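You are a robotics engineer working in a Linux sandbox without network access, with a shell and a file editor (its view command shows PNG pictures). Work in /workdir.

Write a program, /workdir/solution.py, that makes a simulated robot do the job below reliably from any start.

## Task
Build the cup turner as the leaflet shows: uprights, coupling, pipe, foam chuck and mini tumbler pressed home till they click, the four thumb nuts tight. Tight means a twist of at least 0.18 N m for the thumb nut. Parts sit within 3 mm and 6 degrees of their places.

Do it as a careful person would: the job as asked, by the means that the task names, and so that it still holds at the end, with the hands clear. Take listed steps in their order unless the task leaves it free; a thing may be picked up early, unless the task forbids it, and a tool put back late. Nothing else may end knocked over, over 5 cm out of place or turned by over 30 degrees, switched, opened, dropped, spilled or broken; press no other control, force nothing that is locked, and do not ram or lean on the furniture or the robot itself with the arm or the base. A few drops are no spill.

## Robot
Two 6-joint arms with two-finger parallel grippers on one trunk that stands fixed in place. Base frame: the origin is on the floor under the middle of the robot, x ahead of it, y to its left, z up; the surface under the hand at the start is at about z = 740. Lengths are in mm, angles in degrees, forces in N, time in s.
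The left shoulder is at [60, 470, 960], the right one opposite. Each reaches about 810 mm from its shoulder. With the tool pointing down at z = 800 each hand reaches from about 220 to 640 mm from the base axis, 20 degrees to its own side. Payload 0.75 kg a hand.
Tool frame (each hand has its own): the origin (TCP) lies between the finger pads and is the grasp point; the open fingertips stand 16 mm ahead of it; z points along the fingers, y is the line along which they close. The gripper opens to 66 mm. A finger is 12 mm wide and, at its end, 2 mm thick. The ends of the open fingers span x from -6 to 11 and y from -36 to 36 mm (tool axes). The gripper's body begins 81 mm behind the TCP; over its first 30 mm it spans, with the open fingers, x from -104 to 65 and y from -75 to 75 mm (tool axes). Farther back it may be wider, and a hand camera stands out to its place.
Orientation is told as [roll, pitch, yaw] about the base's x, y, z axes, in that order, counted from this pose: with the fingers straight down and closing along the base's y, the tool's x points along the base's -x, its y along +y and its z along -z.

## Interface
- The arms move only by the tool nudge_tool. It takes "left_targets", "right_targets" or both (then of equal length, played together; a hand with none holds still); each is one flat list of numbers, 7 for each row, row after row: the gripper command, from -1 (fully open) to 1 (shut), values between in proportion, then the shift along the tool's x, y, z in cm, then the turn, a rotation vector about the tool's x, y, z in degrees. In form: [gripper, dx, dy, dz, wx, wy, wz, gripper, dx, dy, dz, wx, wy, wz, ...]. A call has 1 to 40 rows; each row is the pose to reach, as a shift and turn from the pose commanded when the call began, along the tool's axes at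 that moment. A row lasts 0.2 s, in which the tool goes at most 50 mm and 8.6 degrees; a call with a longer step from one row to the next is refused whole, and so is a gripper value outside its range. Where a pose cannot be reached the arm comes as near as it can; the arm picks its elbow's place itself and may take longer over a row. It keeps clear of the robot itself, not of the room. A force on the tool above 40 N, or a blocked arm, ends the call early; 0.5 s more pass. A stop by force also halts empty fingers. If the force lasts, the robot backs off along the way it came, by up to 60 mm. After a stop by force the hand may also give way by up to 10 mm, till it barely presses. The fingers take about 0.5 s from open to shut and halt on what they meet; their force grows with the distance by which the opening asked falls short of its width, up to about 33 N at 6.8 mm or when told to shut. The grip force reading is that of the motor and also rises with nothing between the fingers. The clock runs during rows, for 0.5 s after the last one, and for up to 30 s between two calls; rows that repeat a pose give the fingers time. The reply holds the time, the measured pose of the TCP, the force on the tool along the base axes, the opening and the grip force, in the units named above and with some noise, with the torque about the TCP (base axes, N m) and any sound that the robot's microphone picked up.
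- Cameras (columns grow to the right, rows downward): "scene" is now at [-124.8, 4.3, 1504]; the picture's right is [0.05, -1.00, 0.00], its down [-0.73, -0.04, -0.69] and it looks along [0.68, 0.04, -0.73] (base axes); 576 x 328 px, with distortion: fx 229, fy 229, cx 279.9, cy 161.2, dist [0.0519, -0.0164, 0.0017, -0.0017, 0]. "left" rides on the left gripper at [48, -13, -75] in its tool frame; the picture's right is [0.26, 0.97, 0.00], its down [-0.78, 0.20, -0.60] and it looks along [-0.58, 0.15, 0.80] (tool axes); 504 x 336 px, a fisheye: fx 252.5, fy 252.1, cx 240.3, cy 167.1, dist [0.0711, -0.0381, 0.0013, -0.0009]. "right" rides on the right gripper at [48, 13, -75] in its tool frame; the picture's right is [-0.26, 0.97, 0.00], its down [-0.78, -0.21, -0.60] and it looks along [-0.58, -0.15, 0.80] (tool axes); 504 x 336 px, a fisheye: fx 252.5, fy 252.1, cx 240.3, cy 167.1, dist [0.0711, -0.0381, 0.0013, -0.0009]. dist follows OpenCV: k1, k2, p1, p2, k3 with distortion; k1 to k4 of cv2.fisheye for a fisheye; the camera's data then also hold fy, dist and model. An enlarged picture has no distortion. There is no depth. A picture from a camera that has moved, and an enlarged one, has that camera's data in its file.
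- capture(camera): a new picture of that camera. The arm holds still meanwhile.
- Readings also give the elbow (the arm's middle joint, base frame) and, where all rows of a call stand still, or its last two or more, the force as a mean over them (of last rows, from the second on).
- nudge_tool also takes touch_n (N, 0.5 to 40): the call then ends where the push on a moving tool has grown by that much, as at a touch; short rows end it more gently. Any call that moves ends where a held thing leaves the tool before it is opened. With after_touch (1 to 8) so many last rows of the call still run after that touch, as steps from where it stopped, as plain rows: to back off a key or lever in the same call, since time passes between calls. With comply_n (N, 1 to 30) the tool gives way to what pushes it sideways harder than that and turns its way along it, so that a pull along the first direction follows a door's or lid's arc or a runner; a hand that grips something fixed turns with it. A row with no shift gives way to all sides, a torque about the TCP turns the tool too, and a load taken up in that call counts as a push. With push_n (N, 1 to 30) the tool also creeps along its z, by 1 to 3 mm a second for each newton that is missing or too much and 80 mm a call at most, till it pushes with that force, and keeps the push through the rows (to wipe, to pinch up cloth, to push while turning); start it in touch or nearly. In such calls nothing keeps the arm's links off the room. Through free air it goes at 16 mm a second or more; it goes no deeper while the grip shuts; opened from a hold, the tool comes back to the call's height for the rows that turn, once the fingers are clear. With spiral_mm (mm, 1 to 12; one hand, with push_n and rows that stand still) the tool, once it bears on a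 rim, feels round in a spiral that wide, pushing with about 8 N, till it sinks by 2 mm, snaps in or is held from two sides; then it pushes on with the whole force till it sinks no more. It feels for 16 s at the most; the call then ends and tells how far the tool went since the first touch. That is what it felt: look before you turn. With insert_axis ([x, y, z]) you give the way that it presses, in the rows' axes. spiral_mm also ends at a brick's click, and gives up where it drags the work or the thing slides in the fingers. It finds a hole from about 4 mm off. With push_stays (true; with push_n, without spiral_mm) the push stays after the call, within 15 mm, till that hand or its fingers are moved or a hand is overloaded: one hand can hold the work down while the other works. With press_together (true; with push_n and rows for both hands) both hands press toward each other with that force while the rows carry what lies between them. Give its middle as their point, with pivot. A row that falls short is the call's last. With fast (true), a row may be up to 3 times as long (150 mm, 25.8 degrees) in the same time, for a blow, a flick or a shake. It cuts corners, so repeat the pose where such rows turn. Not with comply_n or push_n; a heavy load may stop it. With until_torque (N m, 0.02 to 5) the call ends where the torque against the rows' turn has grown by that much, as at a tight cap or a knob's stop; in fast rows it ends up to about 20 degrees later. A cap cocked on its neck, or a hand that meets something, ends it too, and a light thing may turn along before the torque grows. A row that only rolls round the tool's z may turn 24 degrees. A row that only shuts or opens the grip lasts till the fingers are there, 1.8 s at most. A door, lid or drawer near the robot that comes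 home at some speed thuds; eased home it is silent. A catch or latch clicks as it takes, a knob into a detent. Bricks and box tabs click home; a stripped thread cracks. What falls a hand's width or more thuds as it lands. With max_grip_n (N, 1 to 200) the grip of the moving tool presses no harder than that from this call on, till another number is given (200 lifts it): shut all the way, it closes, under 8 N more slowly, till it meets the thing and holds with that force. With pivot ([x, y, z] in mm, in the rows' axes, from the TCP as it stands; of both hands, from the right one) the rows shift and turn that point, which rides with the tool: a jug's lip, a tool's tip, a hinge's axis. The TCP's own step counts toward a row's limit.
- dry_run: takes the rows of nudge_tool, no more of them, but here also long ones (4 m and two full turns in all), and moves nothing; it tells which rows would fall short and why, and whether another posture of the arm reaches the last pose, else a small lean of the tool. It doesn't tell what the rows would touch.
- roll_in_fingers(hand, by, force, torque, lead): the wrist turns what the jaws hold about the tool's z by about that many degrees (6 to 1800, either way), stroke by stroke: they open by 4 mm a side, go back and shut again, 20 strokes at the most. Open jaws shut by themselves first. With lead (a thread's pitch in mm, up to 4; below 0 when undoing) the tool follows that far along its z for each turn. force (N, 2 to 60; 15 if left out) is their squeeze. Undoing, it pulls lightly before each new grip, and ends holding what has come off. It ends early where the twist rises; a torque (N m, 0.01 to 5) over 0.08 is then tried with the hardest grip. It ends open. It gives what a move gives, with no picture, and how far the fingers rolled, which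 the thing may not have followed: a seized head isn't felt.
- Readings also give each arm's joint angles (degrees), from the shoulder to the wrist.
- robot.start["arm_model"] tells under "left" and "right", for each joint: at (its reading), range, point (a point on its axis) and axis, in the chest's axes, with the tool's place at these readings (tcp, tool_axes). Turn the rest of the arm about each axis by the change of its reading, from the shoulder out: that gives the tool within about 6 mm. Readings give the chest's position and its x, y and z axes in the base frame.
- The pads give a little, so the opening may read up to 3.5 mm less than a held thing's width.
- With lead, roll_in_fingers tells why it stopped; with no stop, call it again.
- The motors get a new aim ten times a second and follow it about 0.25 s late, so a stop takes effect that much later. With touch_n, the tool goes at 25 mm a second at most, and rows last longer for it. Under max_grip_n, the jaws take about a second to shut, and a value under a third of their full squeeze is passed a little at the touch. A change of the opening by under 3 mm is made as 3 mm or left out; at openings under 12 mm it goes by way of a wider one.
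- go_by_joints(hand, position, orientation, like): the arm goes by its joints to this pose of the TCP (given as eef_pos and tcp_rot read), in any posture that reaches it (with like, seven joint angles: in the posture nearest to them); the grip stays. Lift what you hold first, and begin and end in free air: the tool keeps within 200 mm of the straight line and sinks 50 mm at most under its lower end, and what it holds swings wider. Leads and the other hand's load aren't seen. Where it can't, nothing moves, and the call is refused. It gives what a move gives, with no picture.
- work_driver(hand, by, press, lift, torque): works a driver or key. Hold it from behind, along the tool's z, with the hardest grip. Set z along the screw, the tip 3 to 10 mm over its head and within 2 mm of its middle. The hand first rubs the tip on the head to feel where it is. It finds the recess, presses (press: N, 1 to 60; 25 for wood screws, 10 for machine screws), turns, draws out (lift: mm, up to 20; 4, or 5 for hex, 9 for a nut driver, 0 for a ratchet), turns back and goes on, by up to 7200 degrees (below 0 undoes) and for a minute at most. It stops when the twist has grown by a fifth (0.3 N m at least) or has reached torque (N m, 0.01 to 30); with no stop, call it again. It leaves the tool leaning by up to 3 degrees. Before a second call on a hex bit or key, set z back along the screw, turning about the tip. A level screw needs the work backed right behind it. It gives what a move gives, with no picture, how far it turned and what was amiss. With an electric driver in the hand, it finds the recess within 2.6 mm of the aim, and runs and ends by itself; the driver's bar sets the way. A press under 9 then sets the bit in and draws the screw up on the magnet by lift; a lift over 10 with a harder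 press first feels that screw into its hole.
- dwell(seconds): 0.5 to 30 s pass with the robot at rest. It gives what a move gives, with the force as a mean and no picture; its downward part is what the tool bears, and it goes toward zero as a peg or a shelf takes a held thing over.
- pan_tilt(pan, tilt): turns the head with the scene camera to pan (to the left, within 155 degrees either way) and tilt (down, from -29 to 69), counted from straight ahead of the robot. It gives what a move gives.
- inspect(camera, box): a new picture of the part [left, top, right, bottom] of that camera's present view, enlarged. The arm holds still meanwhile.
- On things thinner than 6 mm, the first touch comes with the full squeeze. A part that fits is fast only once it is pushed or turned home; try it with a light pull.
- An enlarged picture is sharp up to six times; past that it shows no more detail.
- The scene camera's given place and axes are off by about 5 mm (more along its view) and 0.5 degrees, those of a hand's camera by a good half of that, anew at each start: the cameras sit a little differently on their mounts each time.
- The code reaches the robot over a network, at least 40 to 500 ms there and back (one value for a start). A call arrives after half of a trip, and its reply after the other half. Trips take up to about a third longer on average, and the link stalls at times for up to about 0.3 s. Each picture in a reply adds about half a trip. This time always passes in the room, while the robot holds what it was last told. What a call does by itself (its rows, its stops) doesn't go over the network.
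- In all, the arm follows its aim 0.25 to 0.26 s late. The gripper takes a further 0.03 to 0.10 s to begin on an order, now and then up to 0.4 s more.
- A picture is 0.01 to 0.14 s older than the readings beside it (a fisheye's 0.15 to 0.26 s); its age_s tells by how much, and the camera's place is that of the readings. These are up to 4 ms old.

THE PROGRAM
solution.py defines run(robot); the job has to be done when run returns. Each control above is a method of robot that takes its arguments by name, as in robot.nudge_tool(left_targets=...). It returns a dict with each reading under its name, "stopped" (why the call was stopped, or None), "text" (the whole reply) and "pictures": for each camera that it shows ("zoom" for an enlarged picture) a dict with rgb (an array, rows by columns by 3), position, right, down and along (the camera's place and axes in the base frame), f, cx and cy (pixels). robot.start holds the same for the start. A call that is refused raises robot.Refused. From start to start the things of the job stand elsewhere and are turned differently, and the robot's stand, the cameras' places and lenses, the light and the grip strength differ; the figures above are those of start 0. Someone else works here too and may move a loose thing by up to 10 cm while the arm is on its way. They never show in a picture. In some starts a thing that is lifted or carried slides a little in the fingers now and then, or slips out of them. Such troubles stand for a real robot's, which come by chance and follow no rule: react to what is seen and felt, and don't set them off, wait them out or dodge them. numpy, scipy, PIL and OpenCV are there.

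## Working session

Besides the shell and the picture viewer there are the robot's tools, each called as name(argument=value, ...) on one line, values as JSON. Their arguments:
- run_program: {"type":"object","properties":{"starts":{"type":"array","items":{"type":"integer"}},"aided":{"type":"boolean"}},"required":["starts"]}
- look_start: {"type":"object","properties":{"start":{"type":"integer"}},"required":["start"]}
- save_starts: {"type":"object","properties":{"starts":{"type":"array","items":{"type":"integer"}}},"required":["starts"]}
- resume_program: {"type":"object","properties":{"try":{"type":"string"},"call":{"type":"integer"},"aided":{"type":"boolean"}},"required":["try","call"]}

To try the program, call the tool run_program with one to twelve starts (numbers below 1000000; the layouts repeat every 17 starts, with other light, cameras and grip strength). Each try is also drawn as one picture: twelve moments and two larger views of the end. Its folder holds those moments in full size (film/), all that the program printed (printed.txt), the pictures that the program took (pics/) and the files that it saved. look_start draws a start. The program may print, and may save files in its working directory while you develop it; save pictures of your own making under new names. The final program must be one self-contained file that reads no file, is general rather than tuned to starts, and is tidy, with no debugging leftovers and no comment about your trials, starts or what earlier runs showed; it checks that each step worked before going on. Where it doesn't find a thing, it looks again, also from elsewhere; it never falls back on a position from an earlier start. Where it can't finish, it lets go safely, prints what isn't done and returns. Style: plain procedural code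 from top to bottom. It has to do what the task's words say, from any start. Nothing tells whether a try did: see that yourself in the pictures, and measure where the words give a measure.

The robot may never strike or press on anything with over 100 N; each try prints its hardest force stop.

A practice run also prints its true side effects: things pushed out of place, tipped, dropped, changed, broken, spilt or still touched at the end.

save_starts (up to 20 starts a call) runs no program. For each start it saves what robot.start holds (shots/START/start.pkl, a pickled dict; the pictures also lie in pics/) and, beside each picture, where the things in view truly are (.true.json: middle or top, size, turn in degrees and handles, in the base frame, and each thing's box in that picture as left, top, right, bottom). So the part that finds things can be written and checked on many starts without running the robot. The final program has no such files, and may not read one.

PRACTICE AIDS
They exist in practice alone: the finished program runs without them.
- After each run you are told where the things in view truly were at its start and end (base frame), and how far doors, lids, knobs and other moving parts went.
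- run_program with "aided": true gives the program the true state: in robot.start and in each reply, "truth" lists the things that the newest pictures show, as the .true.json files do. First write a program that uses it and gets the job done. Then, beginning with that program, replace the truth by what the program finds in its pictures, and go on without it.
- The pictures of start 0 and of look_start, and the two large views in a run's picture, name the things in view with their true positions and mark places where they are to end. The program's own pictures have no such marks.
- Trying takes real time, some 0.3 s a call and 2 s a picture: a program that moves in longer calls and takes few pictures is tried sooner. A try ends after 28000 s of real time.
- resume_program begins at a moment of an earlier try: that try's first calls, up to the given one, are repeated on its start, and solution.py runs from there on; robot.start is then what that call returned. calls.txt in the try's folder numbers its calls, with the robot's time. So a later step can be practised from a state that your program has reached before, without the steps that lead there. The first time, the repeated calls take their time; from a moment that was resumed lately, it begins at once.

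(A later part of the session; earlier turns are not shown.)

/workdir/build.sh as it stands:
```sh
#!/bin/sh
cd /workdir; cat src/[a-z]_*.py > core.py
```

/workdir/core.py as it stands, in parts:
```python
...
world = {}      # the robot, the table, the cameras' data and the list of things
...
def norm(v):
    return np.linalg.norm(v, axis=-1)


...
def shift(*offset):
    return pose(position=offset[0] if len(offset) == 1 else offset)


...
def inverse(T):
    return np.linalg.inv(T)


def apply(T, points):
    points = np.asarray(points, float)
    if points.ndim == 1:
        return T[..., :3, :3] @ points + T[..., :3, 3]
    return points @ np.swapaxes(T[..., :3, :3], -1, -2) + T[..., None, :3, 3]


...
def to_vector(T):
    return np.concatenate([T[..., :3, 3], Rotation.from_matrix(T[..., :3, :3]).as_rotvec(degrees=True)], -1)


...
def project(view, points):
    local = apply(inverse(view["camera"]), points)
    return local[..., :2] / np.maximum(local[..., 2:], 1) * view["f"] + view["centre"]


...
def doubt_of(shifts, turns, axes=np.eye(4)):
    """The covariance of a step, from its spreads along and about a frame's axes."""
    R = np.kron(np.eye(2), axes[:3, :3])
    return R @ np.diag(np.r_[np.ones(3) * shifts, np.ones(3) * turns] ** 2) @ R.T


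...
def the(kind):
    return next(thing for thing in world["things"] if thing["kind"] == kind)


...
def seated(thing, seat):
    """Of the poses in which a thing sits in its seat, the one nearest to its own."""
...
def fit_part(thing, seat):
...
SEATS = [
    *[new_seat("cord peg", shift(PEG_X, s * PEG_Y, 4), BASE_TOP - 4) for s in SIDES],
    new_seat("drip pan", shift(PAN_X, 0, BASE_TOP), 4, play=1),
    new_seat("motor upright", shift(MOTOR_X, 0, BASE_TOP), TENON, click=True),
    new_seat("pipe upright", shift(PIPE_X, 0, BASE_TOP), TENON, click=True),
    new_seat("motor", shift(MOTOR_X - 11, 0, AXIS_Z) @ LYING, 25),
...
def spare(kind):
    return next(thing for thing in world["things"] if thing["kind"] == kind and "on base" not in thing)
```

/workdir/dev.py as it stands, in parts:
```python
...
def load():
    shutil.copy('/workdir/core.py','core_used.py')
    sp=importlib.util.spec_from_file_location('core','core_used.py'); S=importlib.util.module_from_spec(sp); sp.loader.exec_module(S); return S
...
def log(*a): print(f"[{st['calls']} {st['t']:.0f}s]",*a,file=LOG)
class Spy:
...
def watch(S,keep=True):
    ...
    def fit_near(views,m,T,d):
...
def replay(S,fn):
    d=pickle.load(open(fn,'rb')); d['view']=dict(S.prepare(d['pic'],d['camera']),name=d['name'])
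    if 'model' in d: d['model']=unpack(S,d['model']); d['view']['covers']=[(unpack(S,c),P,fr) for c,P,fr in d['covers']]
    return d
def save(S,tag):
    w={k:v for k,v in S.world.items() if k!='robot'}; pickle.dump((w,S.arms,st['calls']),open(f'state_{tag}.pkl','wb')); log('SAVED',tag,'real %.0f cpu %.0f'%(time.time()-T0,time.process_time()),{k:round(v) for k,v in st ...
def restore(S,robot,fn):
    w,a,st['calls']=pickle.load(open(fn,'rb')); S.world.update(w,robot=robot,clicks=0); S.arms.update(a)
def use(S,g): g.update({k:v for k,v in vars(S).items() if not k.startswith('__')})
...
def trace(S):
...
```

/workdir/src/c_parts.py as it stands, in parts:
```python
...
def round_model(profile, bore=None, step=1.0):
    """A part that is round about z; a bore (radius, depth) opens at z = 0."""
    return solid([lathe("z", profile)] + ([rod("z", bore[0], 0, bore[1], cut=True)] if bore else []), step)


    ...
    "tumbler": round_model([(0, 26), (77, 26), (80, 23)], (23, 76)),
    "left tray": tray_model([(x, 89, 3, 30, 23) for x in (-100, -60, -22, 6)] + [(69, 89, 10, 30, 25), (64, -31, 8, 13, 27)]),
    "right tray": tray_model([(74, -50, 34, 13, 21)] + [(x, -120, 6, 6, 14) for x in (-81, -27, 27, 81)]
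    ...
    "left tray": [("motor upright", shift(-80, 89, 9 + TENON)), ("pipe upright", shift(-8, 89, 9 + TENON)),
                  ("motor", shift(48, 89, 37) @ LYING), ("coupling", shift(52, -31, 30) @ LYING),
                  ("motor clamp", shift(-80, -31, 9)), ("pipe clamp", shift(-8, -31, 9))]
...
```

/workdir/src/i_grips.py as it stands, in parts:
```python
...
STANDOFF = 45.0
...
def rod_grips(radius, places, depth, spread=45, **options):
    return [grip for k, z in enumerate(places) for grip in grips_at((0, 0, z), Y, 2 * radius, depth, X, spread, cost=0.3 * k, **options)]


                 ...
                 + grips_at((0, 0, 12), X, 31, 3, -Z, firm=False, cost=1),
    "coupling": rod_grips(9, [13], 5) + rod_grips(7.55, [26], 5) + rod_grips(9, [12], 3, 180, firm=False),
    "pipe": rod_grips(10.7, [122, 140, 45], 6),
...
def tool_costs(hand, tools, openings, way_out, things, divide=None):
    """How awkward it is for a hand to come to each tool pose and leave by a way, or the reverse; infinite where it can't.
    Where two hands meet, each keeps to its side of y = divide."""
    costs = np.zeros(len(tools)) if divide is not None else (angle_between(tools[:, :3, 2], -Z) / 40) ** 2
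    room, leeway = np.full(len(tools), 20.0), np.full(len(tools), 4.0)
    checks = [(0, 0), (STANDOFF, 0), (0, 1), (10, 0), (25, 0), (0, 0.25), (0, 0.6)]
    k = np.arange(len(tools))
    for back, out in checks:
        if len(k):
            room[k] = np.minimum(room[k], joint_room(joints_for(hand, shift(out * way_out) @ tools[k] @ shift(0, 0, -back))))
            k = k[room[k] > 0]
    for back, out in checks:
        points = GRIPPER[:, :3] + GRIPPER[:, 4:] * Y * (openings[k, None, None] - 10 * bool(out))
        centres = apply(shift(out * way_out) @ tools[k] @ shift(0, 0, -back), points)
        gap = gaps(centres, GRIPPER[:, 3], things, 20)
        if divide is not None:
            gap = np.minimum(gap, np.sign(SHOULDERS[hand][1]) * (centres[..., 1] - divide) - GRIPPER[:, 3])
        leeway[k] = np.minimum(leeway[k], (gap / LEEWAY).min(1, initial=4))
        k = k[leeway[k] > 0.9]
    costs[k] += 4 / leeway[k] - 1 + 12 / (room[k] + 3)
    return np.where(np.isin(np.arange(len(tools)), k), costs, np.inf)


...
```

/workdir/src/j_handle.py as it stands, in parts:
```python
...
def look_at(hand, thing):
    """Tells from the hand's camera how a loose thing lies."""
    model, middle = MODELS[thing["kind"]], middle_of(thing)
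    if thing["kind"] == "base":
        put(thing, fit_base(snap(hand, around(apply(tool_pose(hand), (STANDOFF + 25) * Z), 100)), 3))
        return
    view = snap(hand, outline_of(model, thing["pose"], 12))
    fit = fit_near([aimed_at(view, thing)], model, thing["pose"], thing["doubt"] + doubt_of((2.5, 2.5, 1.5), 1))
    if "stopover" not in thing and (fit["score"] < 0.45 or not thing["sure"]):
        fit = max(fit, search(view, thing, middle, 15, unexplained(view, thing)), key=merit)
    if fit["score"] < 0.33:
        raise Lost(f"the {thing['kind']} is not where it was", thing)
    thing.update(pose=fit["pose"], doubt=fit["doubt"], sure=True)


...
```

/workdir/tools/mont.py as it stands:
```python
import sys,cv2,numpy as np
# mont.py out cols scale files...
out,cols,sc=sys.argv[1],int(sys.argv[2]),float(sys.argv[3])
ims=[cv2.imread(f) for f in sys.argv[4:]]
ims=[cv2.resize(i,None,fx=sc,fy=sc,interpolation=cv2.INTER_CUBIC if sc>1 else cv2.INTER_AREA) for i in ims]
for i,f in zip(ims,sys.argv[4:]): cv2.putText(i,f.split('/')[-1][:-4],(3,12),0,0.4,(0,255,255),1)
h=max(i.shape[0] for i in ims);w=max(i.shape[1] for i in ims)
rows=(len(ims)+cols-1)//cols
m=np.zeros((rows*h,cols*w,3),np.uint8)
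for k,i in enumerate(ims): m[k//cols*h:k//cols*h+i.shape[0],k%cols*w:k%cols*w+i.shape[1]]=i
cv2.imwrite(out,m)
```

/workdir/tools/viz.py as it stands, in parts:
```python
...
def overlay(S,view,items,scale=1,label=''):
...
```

View /tmp/m.png

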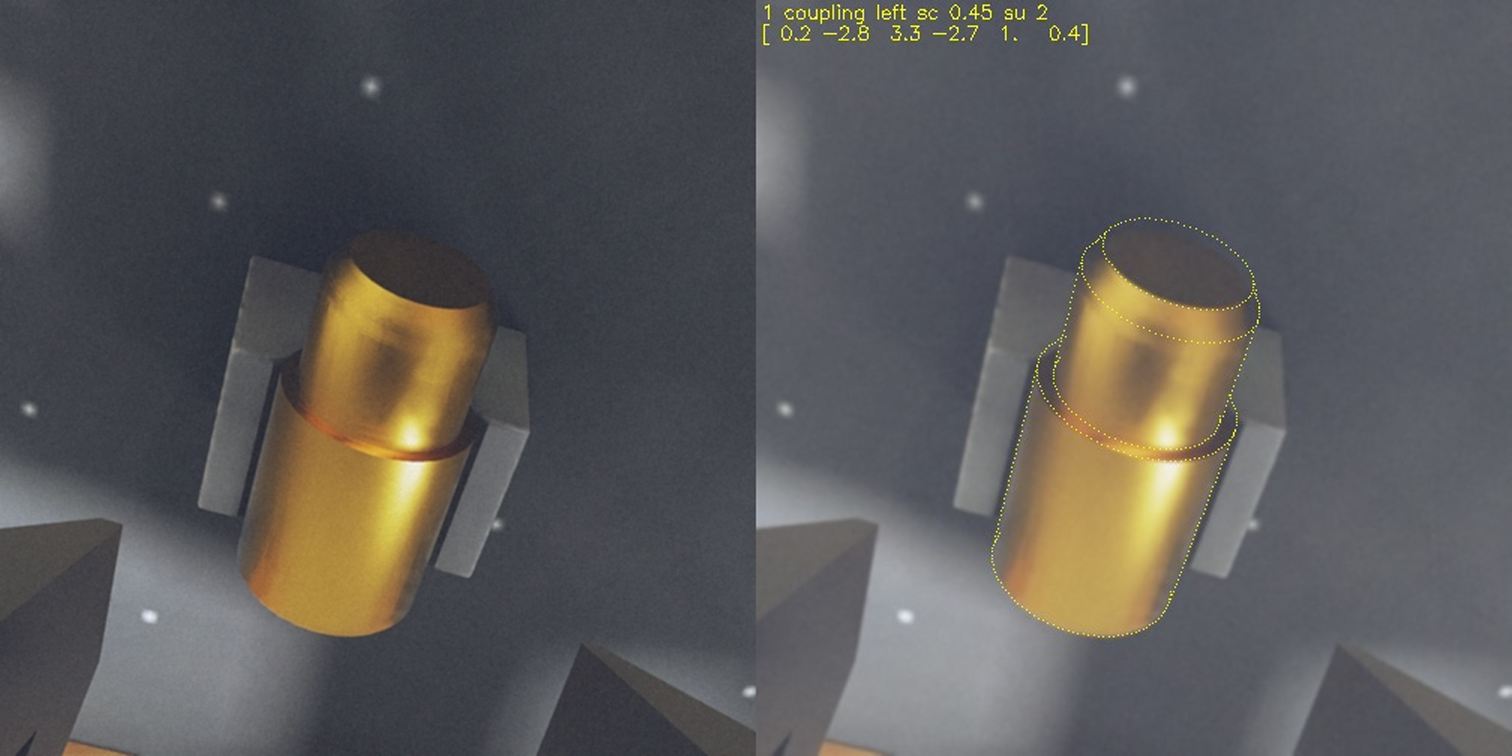

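```bash
cd /workdir; python3 - <<'EOF'
import dev,core as S,pickle,numpy as np
d=dev.replay(S,'runs/024_start0/ov/001.pkl'); v=d['view']
w,a,_=pickle.load(open('runs/024_start0/state_fail.pkl','rb'))
tray=[t for t in w['things'] if t['kind']=='left tray'][0]['pose']; print(tray[:3,3],w['table'])
def ray(p):
    p=np.array(p)/1.5; r=v['camera'][:3,:3]@np.r_[(p-v['centre'])/v['f'],1]; return v['camera'][:3,3],r
def onz(p,z):
    o,r=ray(p); return o+r*(z-o[2])/r[2]
z0=w['table']+9
P=onz((250,256),z0); hs=np.arange(0,40,.1); h=hs[S.norm(S.project(v,P+hs[:,None]*S.Z)*1.5-(232,350)).argmin()]; print('h',h)
P2=onz((526,333),z0); print('h',hs[S.norm(S.project(v,P2+hs[:,None]*S.Z)*1.5-(528,431)).argmin()])
for p in [(232,350),(278,360),(237,515),(198,505),(528,431),(485,424),(470,578),(435,568)]: print(p,S.apply(S.inverse(tray),onz(p,z0+h)))
print('coupling',(S.inverse(tray)@d['fit']['pose'])[:3,3],(S.inverse(tray)@d['fit']['pose'])[:3,2])
for p in [(350,636),(410,308)]: print(S.apply(S.inverse(tray),onz(p,z0+30)))
EOF
python3 - <<'EOF'
import pickle
for s in (0,8,14,15):
    D=pickle.load(open(f'/workdir/runs/008_start{s}/data.pkl','rb')); print(s,[(d['name'],len(d['pics'])) for d in D][:50])
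D=pickle.load(open(f'/workdir/runs/006_start1/data.pkl','rb')); print([(d['name'],list(d['pics']) if isinstance(d['pics'],dict) else len(d['pics'])) for d in D])
EOF
cat tools/m2.py
```

```text
[430.7 419.3 739.2] 739.206960639548
h 18.1
h 18.2
(232, 350) [ 71.3 -17.6  27.1]
(278, 360) [ 71.6 -21.8  27.1]
(237, 515) [ 54.5 -21.5  27.1]
(198, 505) [ 54.5 -17.6  27.1]
(528, 431) [ 71.5 -45.7  27.1]
(485, 424) [ 71.  -41.7  27.1]
(470, 578) [ 54.3 -46.   27.1]
(435, 568) [ 54.4 -42.2  27.1]
coupling [ 54.8 -31.   32.6] [1. 0. 0.]
[ 52.8 -34.4  39. ]
[ 85.3 -30.3  39. ]
0 [('base', 1), ('base', 1), ('base', 1), ('base', 1), ('mupright', 1), ('mupright', 1), ('mupright', 1), ('mupright', 1), ('pupright', 1), ('pupright', 1), ('pupright', 1), ('motor', 1), ('motor', 1), ('motor', 1), ('motor', 1), ('mclamp', 1), ('mclamp', 1), ('pclamp', 1), ('pclamp', 1), ('coupling', 1), ('coupling', 1), ('coupling', 1), ('washer', 1), ('washer', 1), ('base', 1), ('base', 1), ('base', 1), ('pan', 1), ('pan', 1), ('peg', 1), ('peg', 1), ('foam', 1), ('foam', 1), ('foam', 1), ('tumbler', 1), ('tumbler', 1), ('tumbler', 1), ('pipe', 1), ('pipe', 1), ('pipe', 1), ('nut', 1), ('nut', 1), ('nut', 1)]
8 [('base', 1), ('base', 1), ('base', 1), ('base', 1), ('mupright', 1), ('mupright', 1), ('mupright', 1), ('mupright', 1), ('pupright', 1), ('pupright', 1), ('pupright', 1), ('motor', 1), ('motor', 1), ('motor', 1), ('motor', 1), ('mclamp', 1), ('mclamp', 1), ('pclamp', 1), ('pclamp', 1), ('coupling', 1), ('coupling', 1), ('coupling', 1), ('washer', 1), ('washer', 1), ('base', 1), ('base', 1), ('base', 1), ('pan', 1), ('pan', 1), ('peg', 1), ('peg', 1), ('foam', 1), ('foam', 1), ('foam', 1), ('tumbler', 1), ('tumbler', 1), ('tumbler', 1), ('pipe', 1), ('pipe', 1), ('pipe', 1), ('nut', 1), ('nut', 1),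 ('nut', 1)]
14 [('base', 1), ('base', 1), ('base', 1), ('base', 1), ('mupright', 1), ('mupright', 1), ('mupright', 1), ('mupright', 1), ('pupright', 1), ('pupright', 1), ('pupright', 1), ('motor', 1), ('motor', 1), ('motor', 1), ('motor', 1), ('mclamp', 1), ('mclamp', 1), ('pclamp', 1), ('pclamp', 1), ('coupling', 1), ('coupling', 1), ('coupling', 1), ('washer', 1), ('washer', 1), ('base', 1), ('base', 1), ('base', 1), ('pan', 1), ('pan', 1), ('peg', 1), ('peg', 1), ('foam', 1), ('foam', 1), ('foam', 1), ('tumbler', 1), ('tumbler', 1), ('tumbler', 1), ('pipe', 1), ('pipe', 1), ('pipe', 1), ('nut', 1), ('nut', 1), ('nut', 1)]
15 [('base', 1), ('base', 1), ('base', 1), ('base', 1), ('mupright', 1), ('mupright', 1), ('mupright', 1), ('mupright', 1), ('pupright', 1), ('pupright', 1), ('pupright', 1), ('motor', 1), ('motor', 1), ('motor', 1), ('motor', 1), ('mclamp', 1), ('mclamp', 1), ('pclamp', 1), ('pclamp', 1), ('coupling', 1), ('coupling', 1), ('coupling', 1), ('washer', 1), ('washer', 1), ('base', 1), ('base', 1), ('base', 1), ('pan', 1), ('pan', 1), ('peg', 1), ('peg', 1), ('foam', 1), ('foam', 1), ('foam', 1), ('tumbler', 1), ('tumbler', 1), ('tumbler', 1), ('pipe', 1), ('pipe', 1), ('pipe', 1), ('nut', 1), ('nut', 1), ('nut', 1)]
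[('base', 2), ('base2', 2), ('base3', 2), ('trayL', 2), ('washer', 2), ('coupling', 2), ('coupling2', 2), ('coupling3', 2), ('motor', 2), ('motor2', 2), ('up0', 1), ('up1', 1), ('up2', 1), ('up3', 1), ('up4', 1), ('clamp', 1), ('clamp2', 1), ('trayR', 2), ('nut', 2), ('pan', 1), ('pegs', 1), ('foam', 2), ('foam2', 2), ('tumb', 2), ('tumb2', 1), ('pipe', 2), ('pipe2', 2), ('pipe3', 2), ('fing', 1), ('fing', 1), ('fing', 1), ('fing', 1), ('fing', 1), ('fing', 1), ('fing', 1), ('fing', 1)]
import pickle,cv2,numpy as np,sys
D=pickle.load(open(sys.argv[1],'rb')); out=sys.argv[2]; cols=int(sys.argv[3])
ims=[]
for a in sys.argv[4:]:
    n,k=a.split(':')
    d=D[int(n)] if n.isdigit() else [d for d in D if d['name']==n][0]
    im=d['pics'][int(k)]['rgb'][:,:,::-1].copy()
    cv2.putText(im,a,(3,12),0,0.4,(0,255,255),1); ims.append(im)
h=max(i.shape[0] for i in ims);w=max(i.shape[1] for i in ims)
m=np.zeros(((len(ims)+cols-1)//cols*h,cols*w,3),np.uint8)
for k,i in enumerate(ims): m[k//cols*h:k//cols*h+i.shape[0],k%cols*w:k%cols*w+i.shape[1]]=i
cv2.imwrite(out,m); print(m.shape)
```

```bash
cd /workdir; python3 tools/m2.py runs/008_start15/data.pkl /tmp/m.png 4 29:0 30:0 31:0 32:0 34:0 35:0 37:0 38:0 39:0 19:0 20:0 21:0; python3 - <<'EOF'
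import pickle
D=pickle.load(open(f'/workdir/runs/008_start15/data.pkl','rb')); print(D[31].keys(), D[31]['pics'][0].keys())
for t in D[31]['truth']: print(t)
EOF
```

```text
(1512, 2016, 3)
dict_keys(['name', 'h', 'r', 'c', 'cmd', 'pics', 'truth']) dict_keys(['position', 'right', 'down', 'along', 'f', 'cx', 'cy', 'age_s', 'rgb'])
{'name': 'turner base', 'centre': [449.0, 60.0, 753.0], 'size': [320.0, 130.0, 26.0], 'yaw': 146.0, 'tilt': 0, 'foot_top_z': [740.0, 766.0]}
{'name': 'motor clamp', 'centre': [413.0, 488.0, 767.0], 'size': [32.0, 100.0, 36.0], 'yaw': -89.0, 'tilt': 0, 'foot_top_z': [749.0, 785.0]}
{'name': 'thick washer', 'centre': [321.0, 487.0, 760.0], 'size': [17.0, 16.0, 3.0], 'yaw': 91.0, 'tilt': 0, 'foot_top_z': [759.0, 762.0]}
{'name': 'thick washer', 'centre': [322.0, 433.0, 760.0], 'size': [17.0, 16.0, 3.0], 'yaw': 91.0, 'tilt': 0, 'foot_top_z': [759.0, 762.0]}
{'name': 'pipe clamp', 'centre': [414.0, 416.0, 760.0], 'size': [20.0, 100.0, 22.0], 'yaw': -89.0, 'tilt': 0, 'foot_top_z': [749.0, 771.0]}
{'name': 'thick washer', 'centre': [322.0, 379.0, 760.0], 'size': [17.0, 16.0, 3.0], 'yaw': 91.0, 'tilt': 0, 'foot_top_z': [759.0, 762.0]}
{'name': 'thick washer', 'centre': [323.0, 325.0, 760.0], 'size': [17.0, 16.0, 3.0], 'yaw': 91.0, 'tilt': 0, 'foot_top_z': [759.0, 762.0]}
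{'name': 'gear motor', 'centre': [535.0, 341.0, 777.0], 'size': [50.0, 50.0, 42.0], 'yaw': 180.0, 'tilt': 90, 'foot_top_z': [752.0, 802.0]}
{'name': 'drip pan', 'centre': [425.0, -206.0, 758.0], 'size': [110.0, 56.0, 18.0], 'yaw': -89.0, 'tilt': 0, 'foot_top_z': [749.0, 767.0]}
{'name': 'cord peg', 'centre': [427.0, -312.0, 786.0], 'size': [8.0, 8.0, 70.0], 'yaw': 91.0, 'tilt': 0, 'foot_top_z': [751.0, 821.0]}
{'name': 'cord peg', 'centre': [427.0, -348.0, 786.0], 'size': [8.0, 8.0, 70.0], 'yaw': 91.0, 'tilt': 0, 'foot_top_z': [751.0, 821.0]}
{'name': 'motor upright', 'centre': [533.0, 490.0, 823.0], 'size': [32.0, 100.0, 149.0], 'yaw': -89.0, 'tilt': 0, 'foot_top_z': [749.0, 898.0]}
{'name': 'thumb nut', 'centre': [355.0, -176.0, 762.0], 'size': [27.0, 31.0, 16.0], 'yaw': 91.0, 'tilt': 0, 'foot_top_z': [754.0, 770.0]}
{'name': 'thumb nut', 'centre': [360.0, -132.0, 750.0], 'size': [27.0, 31.0, 16.0], 'yaw': -104.0, 'tilt': 25, 'foot_top_z': [735.0, 765.0]}
{'name': 'pipe upright', 'centre': [534.0, 418.0, 816.0], 'size': [20.0, 100.0, 135.0], 'yaw': -89.0, 'tilt': 0, 'foot_top_z': [749.0, 884.0]}
{'name': 'thumb nut', 'centre': [365.0, -328.0, 759.0], 'size': [27.0, 31.0, 16.0], 'yaw': 162.0, 'tilt': 27, 'foot_top_z': [743.0, 776.0]}
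```

View /tmp/m.png

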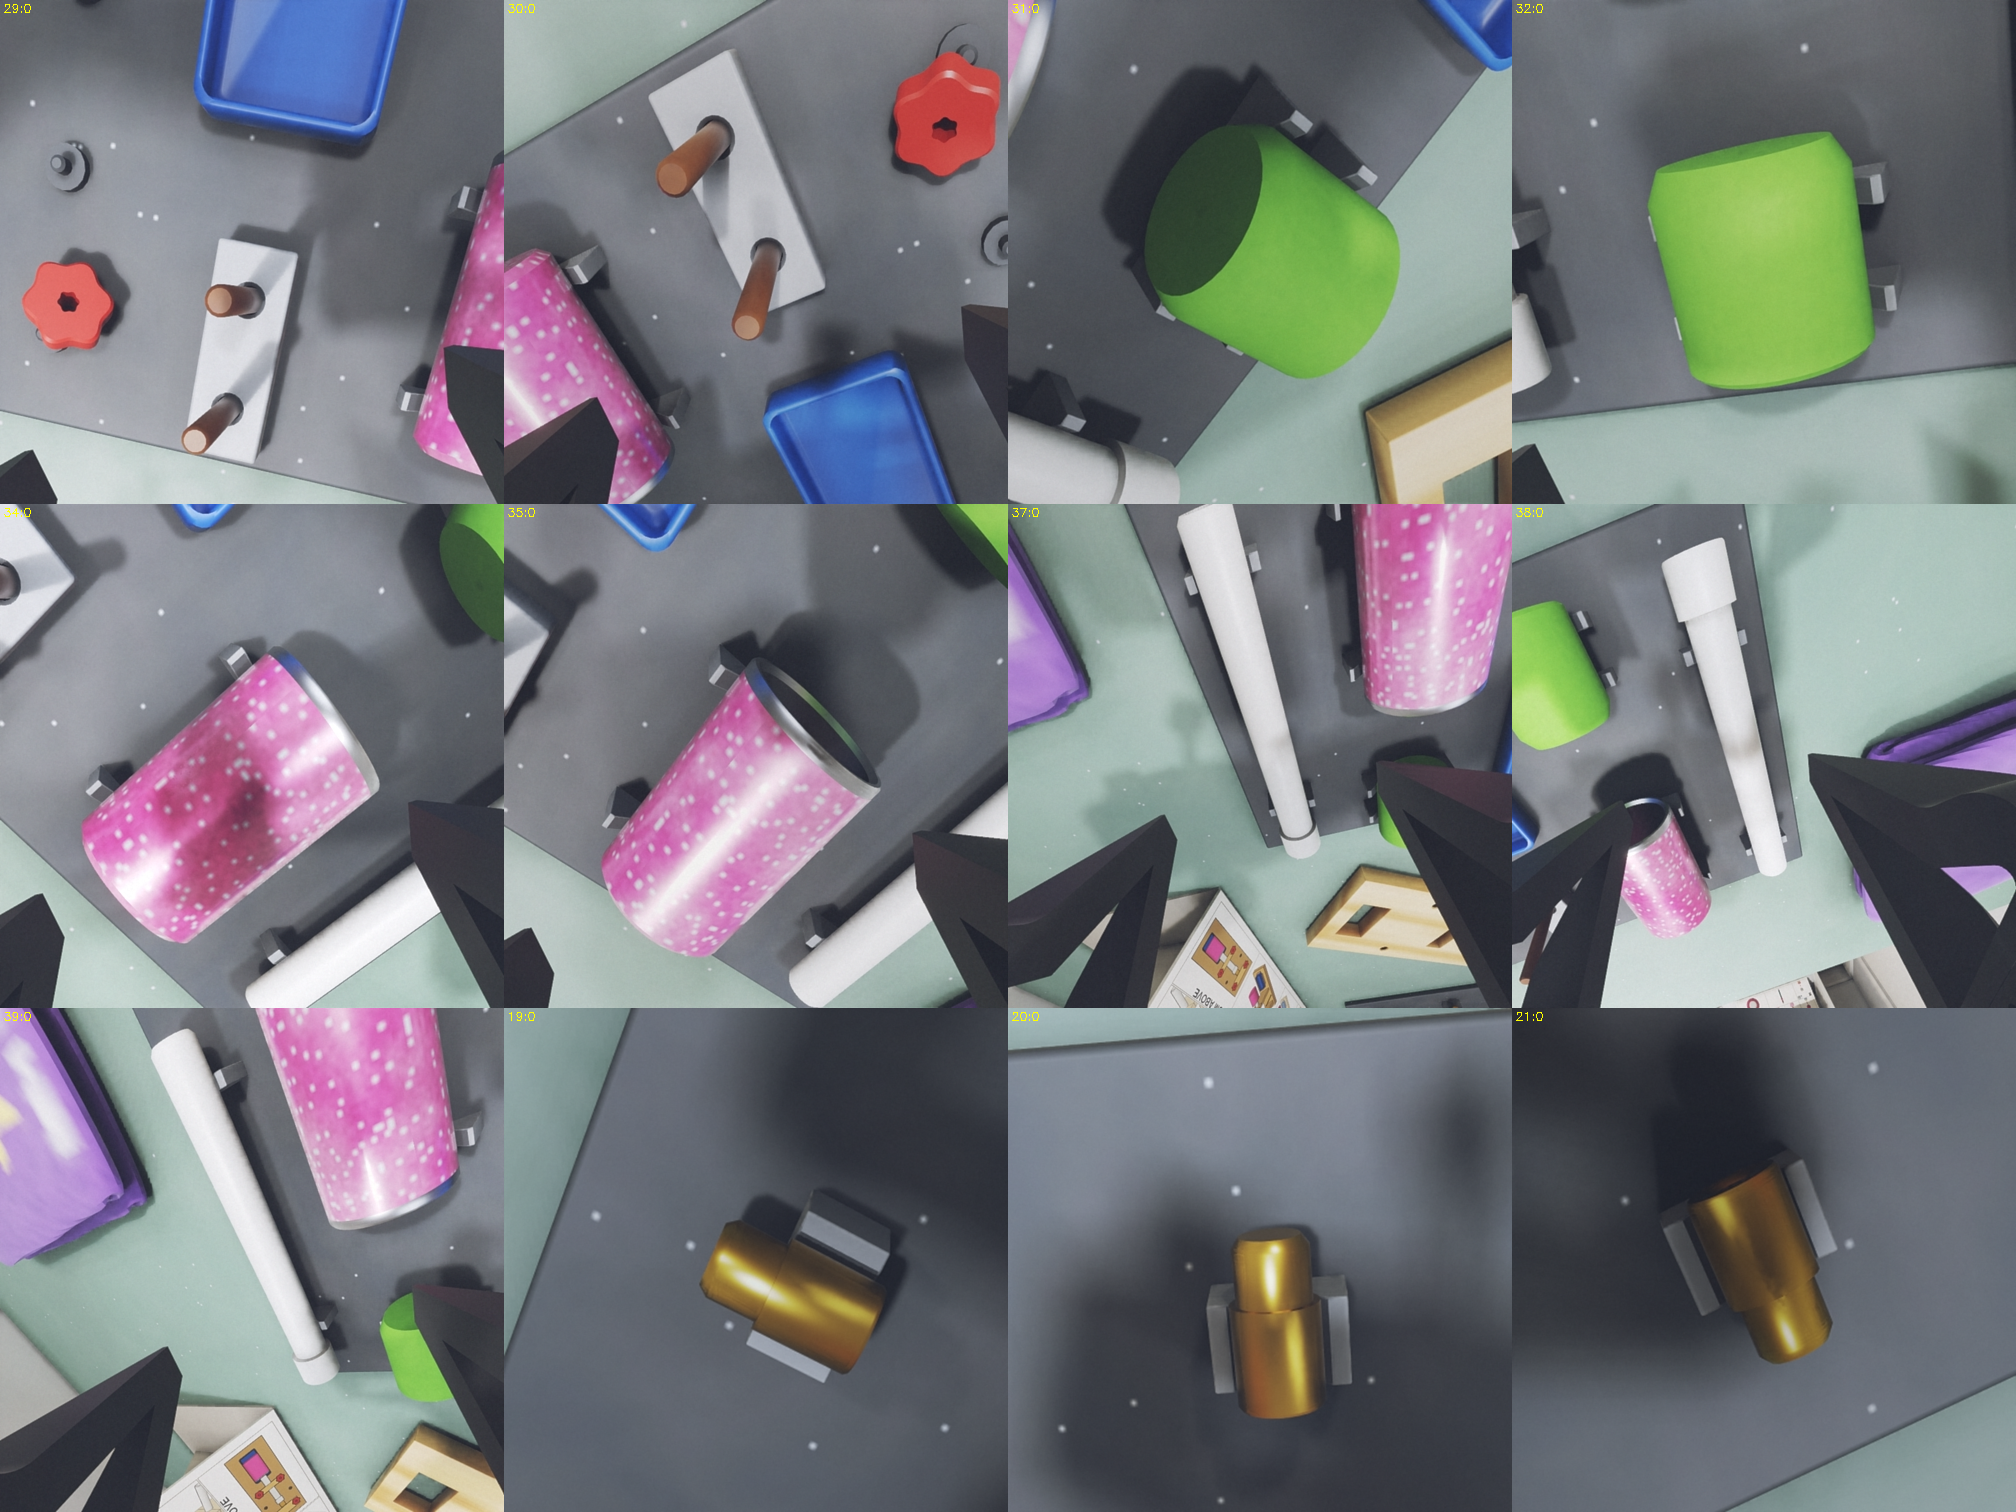

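```bash
cd /workdir; cat > /tmp/e.py <<'EOF'
import sys; sys.path.insert(0,'/tmp'); from ed import *
sub('src/i_grips.py','rod_grips(9, [13], 5) + rod_grips(7.55, [26], 5) +','rod_grips(9, [12], 5) + rod_grips(7.55, [28.5], 3.5) +')
sub('src/i_grips.py','checks = [(0, 0), (STANDOFF, 0), (0, 1), (10, 0), (25, 0), (0, 0.25), (0, 0.6)]','checks = [(0, 0), (STANDOFF, 0), (0, 1), (10, 0), (25, 0), (0, 0.01), (0, 0.25), (0, 0.6)]')
sub('src/c_parts.py','(64, -31, 8, 13, 27)','(63, -31, 8.5, 14, 27)')
sub('src/c_parts.py','shift(52, -31, 30)','shift(53, -31, 30)')
sub('src/j_handle.py','doubt_of((2.5, 2.5, 1.5), 1))','doubt_of((2.5, 2.5, 1.0), 1))')
EOF
python3 /tmp/e.py; ./build.sh
python3 - <<'EOF'
import dev,core as S,pickle,numpy as np,viz,cv2
d=dev.replay(S,'runs/024_start0/ov/001.pkl'); v=d['view']
w,a,_=pickle.load(open('runs/024_start0/state_fail.pkl','rb'))
tray=[t for t in w['things'] if t['kind']=='left tray'][0]['pose']
print(np.sqrt(np.diag(d['doubt'])),(S.inverse(tray)@d['T'])[:3,3])
ims=[]
for prof in ([(0, 9), (20, 9), (20, 7.55), (30, 7.55), (32, 6.3)],[(0,9),(20,9),(20,7.5),(29,7.5),(32,5.9)],[(0,9),(20,9),(20,7.5),(28,7.5),(32,6)]):
  m=S.round_model(prof,(4.2,14),.5)
  for sz in (1,3):
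    f=S.fit_near([v],m,d['T'],S.doubt_of((3,3,sz),(1.2,1.2,1.5))); print(f['score'],S.to_vector(S.inverse(tray)@f['pose']))
    ims.append(viz.overlay(S,v,[(m,f['pose'])],1,''))
cv2.imwrite('/tmp/m.png',cv2.resize(np.hstack([i[130:450,120:370] for i in ims[::2]]),None,fx=2,fy=2))
EOF
```

```text
[ 4.2  4.3  3.5 10.1  6.2  3. ] [ 52. -31.  30.]
0.392281288837767 [ 52.4 -31.1  30.   -0.2  89.3   0.1]
0.44924682818000744 [ 54.1 -31.   33.2  -0.3  90.    0.3]
0.44945503302215156 [ 52.8 -31.5  30.5  -0.3  89.6   0.3]
0.5500960537658458 [ 54.6 -31.   32.3  -0.4  87.2   0.4]
0.42932915344739553 [ 52.6 -31.5  30.3  -0.2  89.8   0.2]
0.5485869007089865 [ 54.6 -31.   32.4  -0.4  87.2   0.4]
```

View /tmp/m.png

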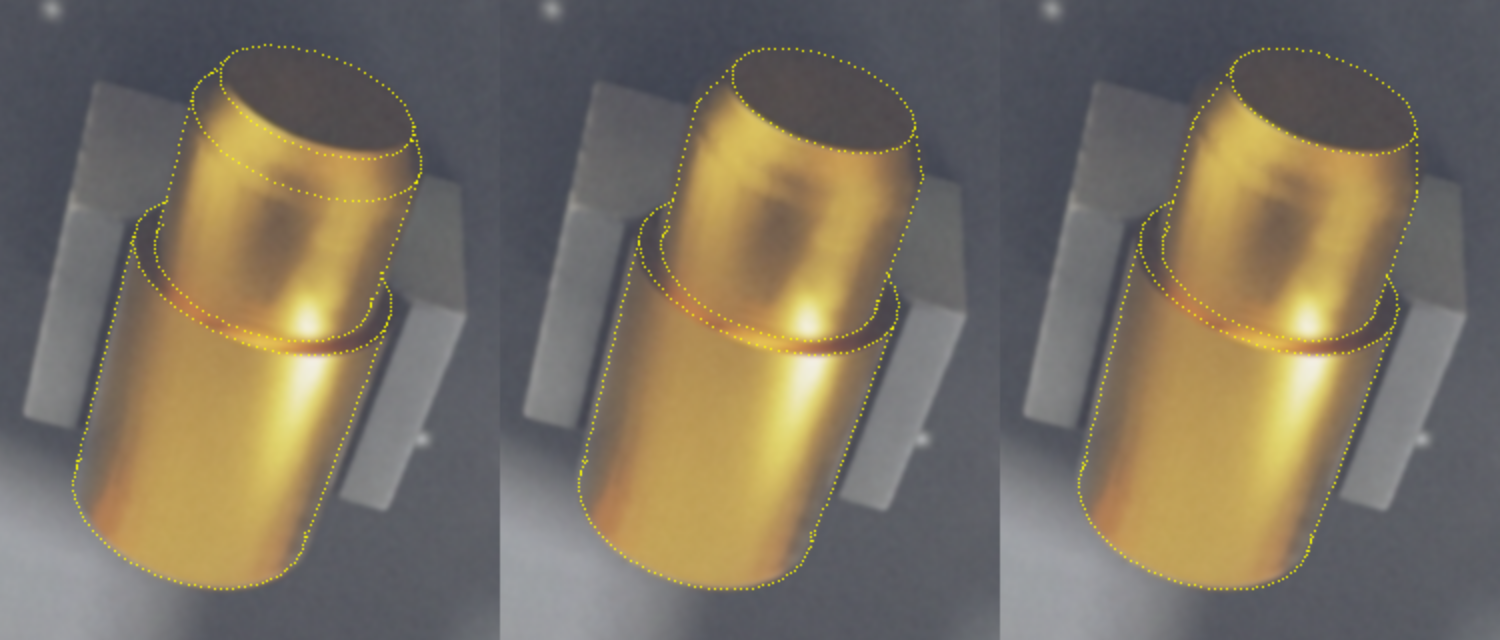

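```bash
cd /workdir; cat > /tmp/e.py <<'EOF'
import sys; sys.path.insert(0,'/tmp'); from ed import *
sub('src/c_parts.py','(20, 7.55), (30, 7.55), (32, 6.3)]','(20, 7.5), (29, 7.5), (32, 5.9)]')
sub('src/i_grips.py','rod_grips(7.55, [28.5], 3.5)','rod_grips(7.5, [28], 3.5)')
EOF
python3 /tmp/e.py; ./build.sh
cat > solution.py <<'EOF'
import sys; sys.path.insert(0,'/workdir')
import dev,pickle,traceback; from dev import log,np
def run(robot):
    S=dev.load(); dev.watch(S); dev.trace(S); robot=dev.Spy(robot); dev.restore(S,robot,'/workdir/runs/023_start0/state_fail.pkl'); dev.use(S,globals())
    try:
        n=max((t for t in world['things'] if t['kind']=='thumb nut' and 'on base' not in t),key=lambda t:t['pose'][2,3]); n['on base']=inverse(the('base')['pose'])@seated(n,SEATS[10])
        the('coupling')['doubt']=doubt_of((2,2,.3),(.5,.5,1))
        for k in (11,12):
            seat=SEATS[k]; log('=====',k,seat['kind']); S.fit_part(spare(seat['kind']),seat); dev.save(S,k)
    except Exception: log(traceback.format_exc()); dev.save(S,'fail')
EOF
```

```text
(no output)
```

resume_program(try="023_start0", call=438)

```text
start 0: the program ran to its end; ended at 1103 s after 60 calls; force stops 0; side effects: kit motor clamp is still touched; kit pipe is still touched; picture: runs/025_start0/film.png
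truly, at the start (base frame, mm): turner base middle [481.0, 73.0, 753.0], turned -114.0 degrees; motor clamp middle [390.0, 530.0, 764.0], turned -31.0 degrees; thick washer middle [308.0, 497.0, 760.0], turned 91.0 degrees; thick washer middle [309.0, 443.0, 760.0], turned 91.0 degrees; pipe clamp middle [401.0, 426.0, 760.0], turned -89.0 degrees; thick washer middle [310.0, 389.0, 760.0], turned 91.0 degrees; thick washer middle [311.0, 335.0, 760.0], turned 91.0 degrees; gear motor middle [523.0, 351.0, 777.0], turned -180.0 degrees; drip pan middle [406.0, -212.0, 758.0], turned -95.0 degrees; cord peg middle [396.0, -317.0, 786.0], turned 85.0 degrees; cord peg middle [393.0, -353.0, 786.0], turned 85.0 degrees; motor upright middle [520.0, 500.0, 823.0], turned -89.0 degrees; thumb nut middle [340.0, -174.0, 762.0], turned 85.0 degrees; thumb nut middle [306.0, -130.0, 749.0], turned 86.0 degrees; pipe upright middle [521.0, 428.0, 816.0], turned -89.0 degrees; thumb nut middle [330.0, -282.0, 762.0], turned 85.0 degrees
truly, at the end (base frame, mm): turner base middle [327.0, 100.0, 753.0], turned -90.0 degrees; motor clamp middle [326.0, 225.0, 859.0], turned -90.0 degrees; thick washer middle [366.0, 225.0, 879.0], turned 92.0 degrees; thick washer middle [287.0, 225.0, 878.0], turned 94.0 degrees; pipe clamp middle [401.0, 426.0, 760.0], turned -89.0 degrees; thick washer middle [310.0, 389.0, 760.0], turned 91.0 degrees; thick washer middle [311.0, 335.0, 760.0], turned 91.0 degrees; gear motor middle [327.0, 215.0, 840.0], turned 13.0 degrees; drip pan middle [406.0, -212.0, 758.0], turned -95.0 degrees; cord peg middle [396.0, -317.0, 786.0], turned 85.0 degrees; cord peg middle [393.0, -353.0, 786.0], turned 85.0 degrees; motor upright middle [327.0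, 225.0, 820.0], turned -90.0 degrees; thumb nut middle [287.0, 225.0, 888.0], turned 36.0 degrees; thumb nut middle [306.0, -130.0, 749.0], turned 86.0 degrees; pipe upright middle [327.0, 108.0, 814.0], turned -90.0 degrees; thumb nut middle [367.0, 225.0, 888.0], turned 122.0 degrees
```

```bash
cd /workdir; cat runs/025_start0/log.txt | cut -c1-200
```

```text
[438 0s] ===== 11 coupling
[438 0s] PLAN coupling left w 15.0 firm here tcp [401.6 341.5 781.7] z [0.0, -0.0, -1.0] x [0.02, -1.0, 0.0] 0.5s
[440 975s]   #1 coupling left sc 0.40 su 1 [ 0.  -0.9  0.7 -0.6 -0.1 -0.3] 0.2s
[440 975s]   #2 search coupling left sc 0.17 su 0 [398.8 346.4 776.3] up [1.0, -0.02, 0.06] 0.7s
[441 979s]   settle 1 [-0.3 -0.5 -1.  -0.   0.1 -0.2]
[443 982s]   settle 1 [-0.5 -0.1  0.  -0.3 -0.1 -0.2]
[444 984s]   shut tcp [401.4 340.8 782.5] F [-0.8  0.4  0.1] M [0.08, 0.11, 0.04] w 13.9 g 33.1
[445 986s] PLAN coupling left w 15.0 firm seat tcp [327.2 178.4 853.7] z [-0.0, -0.0, -1.0] x [0.01, -1.0, 0.0] 0.9s
[450 1001s]   hold_down tcp [278.1 -56.2 776.9] F [ 1.4  1.1 18.6] M [0.23, -0.01, -0.01] w 1.7 g 0.1
[451 1001s]   #3 base+ left sc 0.53 su 1 [ 0.5  0.9 -0.5  0.2  0.1  0.1] 0.3s
[451 1001s]   #4 coupling left sc 0.61 su 3 [ 0.   0.2  0.5 -0.8 -0.  -1.1] 0.2s
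[453 1006s]   settle 2 [ 0.1 -0.4 -0.6  0.1 -0.   0.1]
[454 1006s]   #5 base+ left sc 0.47 su 1 [ 0.8 -0.4 -0.4  0.   0.3  0.1] 0.5s
[454 1006s]   #6 coupling left sc 0.59 su 0 [ 0.1 -0.   0.1 -0.1 -0.  -0.3] 0.2s
[454 1006s]   #7 coupling left sc 0.60 su 0 [ 0.1 -0.   0.1 -0.1 -0.  -0.3] 0.3s
[458 1017s]   circle tcp [327.8 171.8 852.4] F [ 5.2 -8.5 -2.8] M [-0.19, -0.06, -0.03] w 13.9 g 32.7
[460 1021s]   work_in left 4.3 tcp [327.  175.4 853.4] F [ 0.4 -5.8 -1.7] M [-0.25, -0.1, -0.05] w 13.9 g 33.1
[462 1024s]   >> nudge_tool None ['heard: snap']
[462 1024s]   pressed tcp [327.1 180.2 852.4] F [-0.6 -8.7  2. ] M [-0.25, 0.01, 0.03] w 13.9 g 33.2 [-0.9  0.7  0. ]
[462 1024s]   pressed tcp [277.8 -56.6 777. ] F [ 1.9 13.  16.8] M [0.33, -0.09, -0.03] w 0.7 g 0.0 [-0.9  0.7  0. ]
[466 1030s]   #8 base+ left sc 0.58 su 1 [-0.6  0.4 -0.7  0.1  0.2 -0. ] 0.3s
[466 1030s]   #9 coupling left sc 0.50 su 1 [ 0.4 -1.2 -0.1  0.2  0.   1.1] 0.2s
[466 1030s]   check_seat True [ 0.   0.1  0.  -1.1  0.1  0. ]
[467 1033s] SAVED 11 real 110 cpu 6 {'real_nudge_tool': 94, 'n_nudge_tool': 25, 'real_inspect': 8, 'n_inspect': 4}
[467 1033s] ===== 12 pipe
[467 1033s] PLAN pipe right w 21.4 firm here tcp [ 566.1 -308.5  779.9] z [0.02, 0.26, -0.96] x [0.08, 0.96, 0.26] 0.4s
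[470 1042s]   #10 pipe right sc 0.94 su 2 [-0.2  0.9  1.5 -0.1  0.2 -0.2] 0.2s
[471 1045s]   settle 1 [ 1.3  0.1 -0.6  0.2 -0.1  0.1]
[472 1047s]   settle 0 [ 0.2 -0.2 -0.6 -0.2 -0.1  0.1]
[473 1048s]   shut tcp [ 566.2 -308.   781.1] F [ 0.  -0.2 -0.1] M [-0.01, -0.13, -0.04] w 19.8 g 33.0
[474 1050s] PLAN pipe right w 21.4 firm seat tcp [328.   56.7 848.4] z [-0.01, 0.26, -0.97] x [-0.01, 0.97, 0.26] 0.6s
[479 1065s]   hold_down tcp [328.2 222.4 893.6] F [ 4.6 -3.4 24.2] M [0.01, 0.26, 0.04] w 1.7 g 0.9
[480 1065s]   #11 base+ right sc 0.60 su 3 [ 1.7  1.9  0.5 -0.2 -0.3 -0.1] 0.4s
[481 1065s]   #12 base+ scene sc 0.54 su 1 [-1.5 -1.  -0.5  0.1  0.1 -0. ] 0.5s
[481 1065s]   #14 pipe right+scene sc 0.61 su 0 [ 0.  -0.3 -0.4  0.2 -0.  -0.2] 0.5s
[484 1073s]   settle 3 [ 0.1 -0.7 -0.3 -0.2 -0.2 -0.5]
[485 1073s]   #15 base+ right sc 0.63 su 3 [-1.5 -0.7  0.3  0.5 -0.4  0.3] 0.3s
[486 1073s]   #16 base+ scene sc 0.55 su 1 [-0.7 -1.  -0.3  0.1  0.2 -0.3] 0.4s
[486 1073s]   #18 pipe right+scene sc 0.62 su 2 [-0.1 -1.2 -0.5  0.7  0.  -0. ] 0.3s
[487 1077s]   settle 1 [ 0.3 -0.5 -0.2 -0.1 -0.1 -0.3]
[488 1077s]   #19 base+ right sc 0.64 su 2 [-0.3  0.   1.   0.5 -0.1  0.1] 0.4s
[489 1077s]   #20 base+ scene sc 0.56 su 1 [-0.5 -1.7 -0.5  0.1 -0.1 -0.3] 0.5s
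[489 1077s]   #22 pipe right+scene sc 0.63 su 1 [ 0.1  0.7  0.7  0.1 -0.1 -0. ] 0.5s
[492 1088s]   circle tcp [331.1  50.  849.5] F [ 2.4  2.1 -0.5] M [0.05, 0.01, 0.14] w 19.8 g 32.9
[494 1093s]   circle tcp [331.6  50.1 849. ] F [ 2.9  2.  -0.9] M [-0.1, 0.04, 0.22] w 19.8 g 33.1
[496 1098s]   circle tcp [330.6  49.7 847.4] F [ 4.6  6.3 -1.6] M [-0.25, 0.06, 0.04] w 20.1 g 32.5
[497 1100s]   work_in left 10.4 tcp [330.7  49.9 847.5] F [-2.2 -7.  -1.6] M [-0.01, -0.07, 0.06] w 20.1 g 33.0
[498 1103s] Traceback (most recent call last):
  File "solution.py", line 9, in run
    seat=SEATS[k]; log('=====',k,seat['kind']); S.fit_part(spare(seat['kind']),seat); dev.save(S,k)
                                                ~~~~~~~~~~^^^^^^^^^^^^^^^^^^^^^^^^^^
  File "/workdir/runs/025_start0/core_used.py", line 1760, in fit_part
    raise Setback(f"the {thing['kind']} did not go in")
core.Setback: the pipe did not go in

[498 1103s] SAVED fail real 252 cpu 13 {'real_nudge_tool': 211, 'n_nudge_tool': 49, 'real_inspect': 27, 'n_inspect': 11}
```

```bash
cd /workdir; python3 tools/mont.py /tmp/m.png 4 1 runs/025_start0/ov/{005,007,009,010,019,021,022}.jpg; ls runs/025_start0/film
```

```text
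00_968s.png
01_968s.png
02_1019s.png
03_1019s.png
04_1019s.png
05_1019s.png
06_1073s.png
07_1073s.png
08_1073s.png
09_1073s.png
10_1103s.png
11_1103s.png
```

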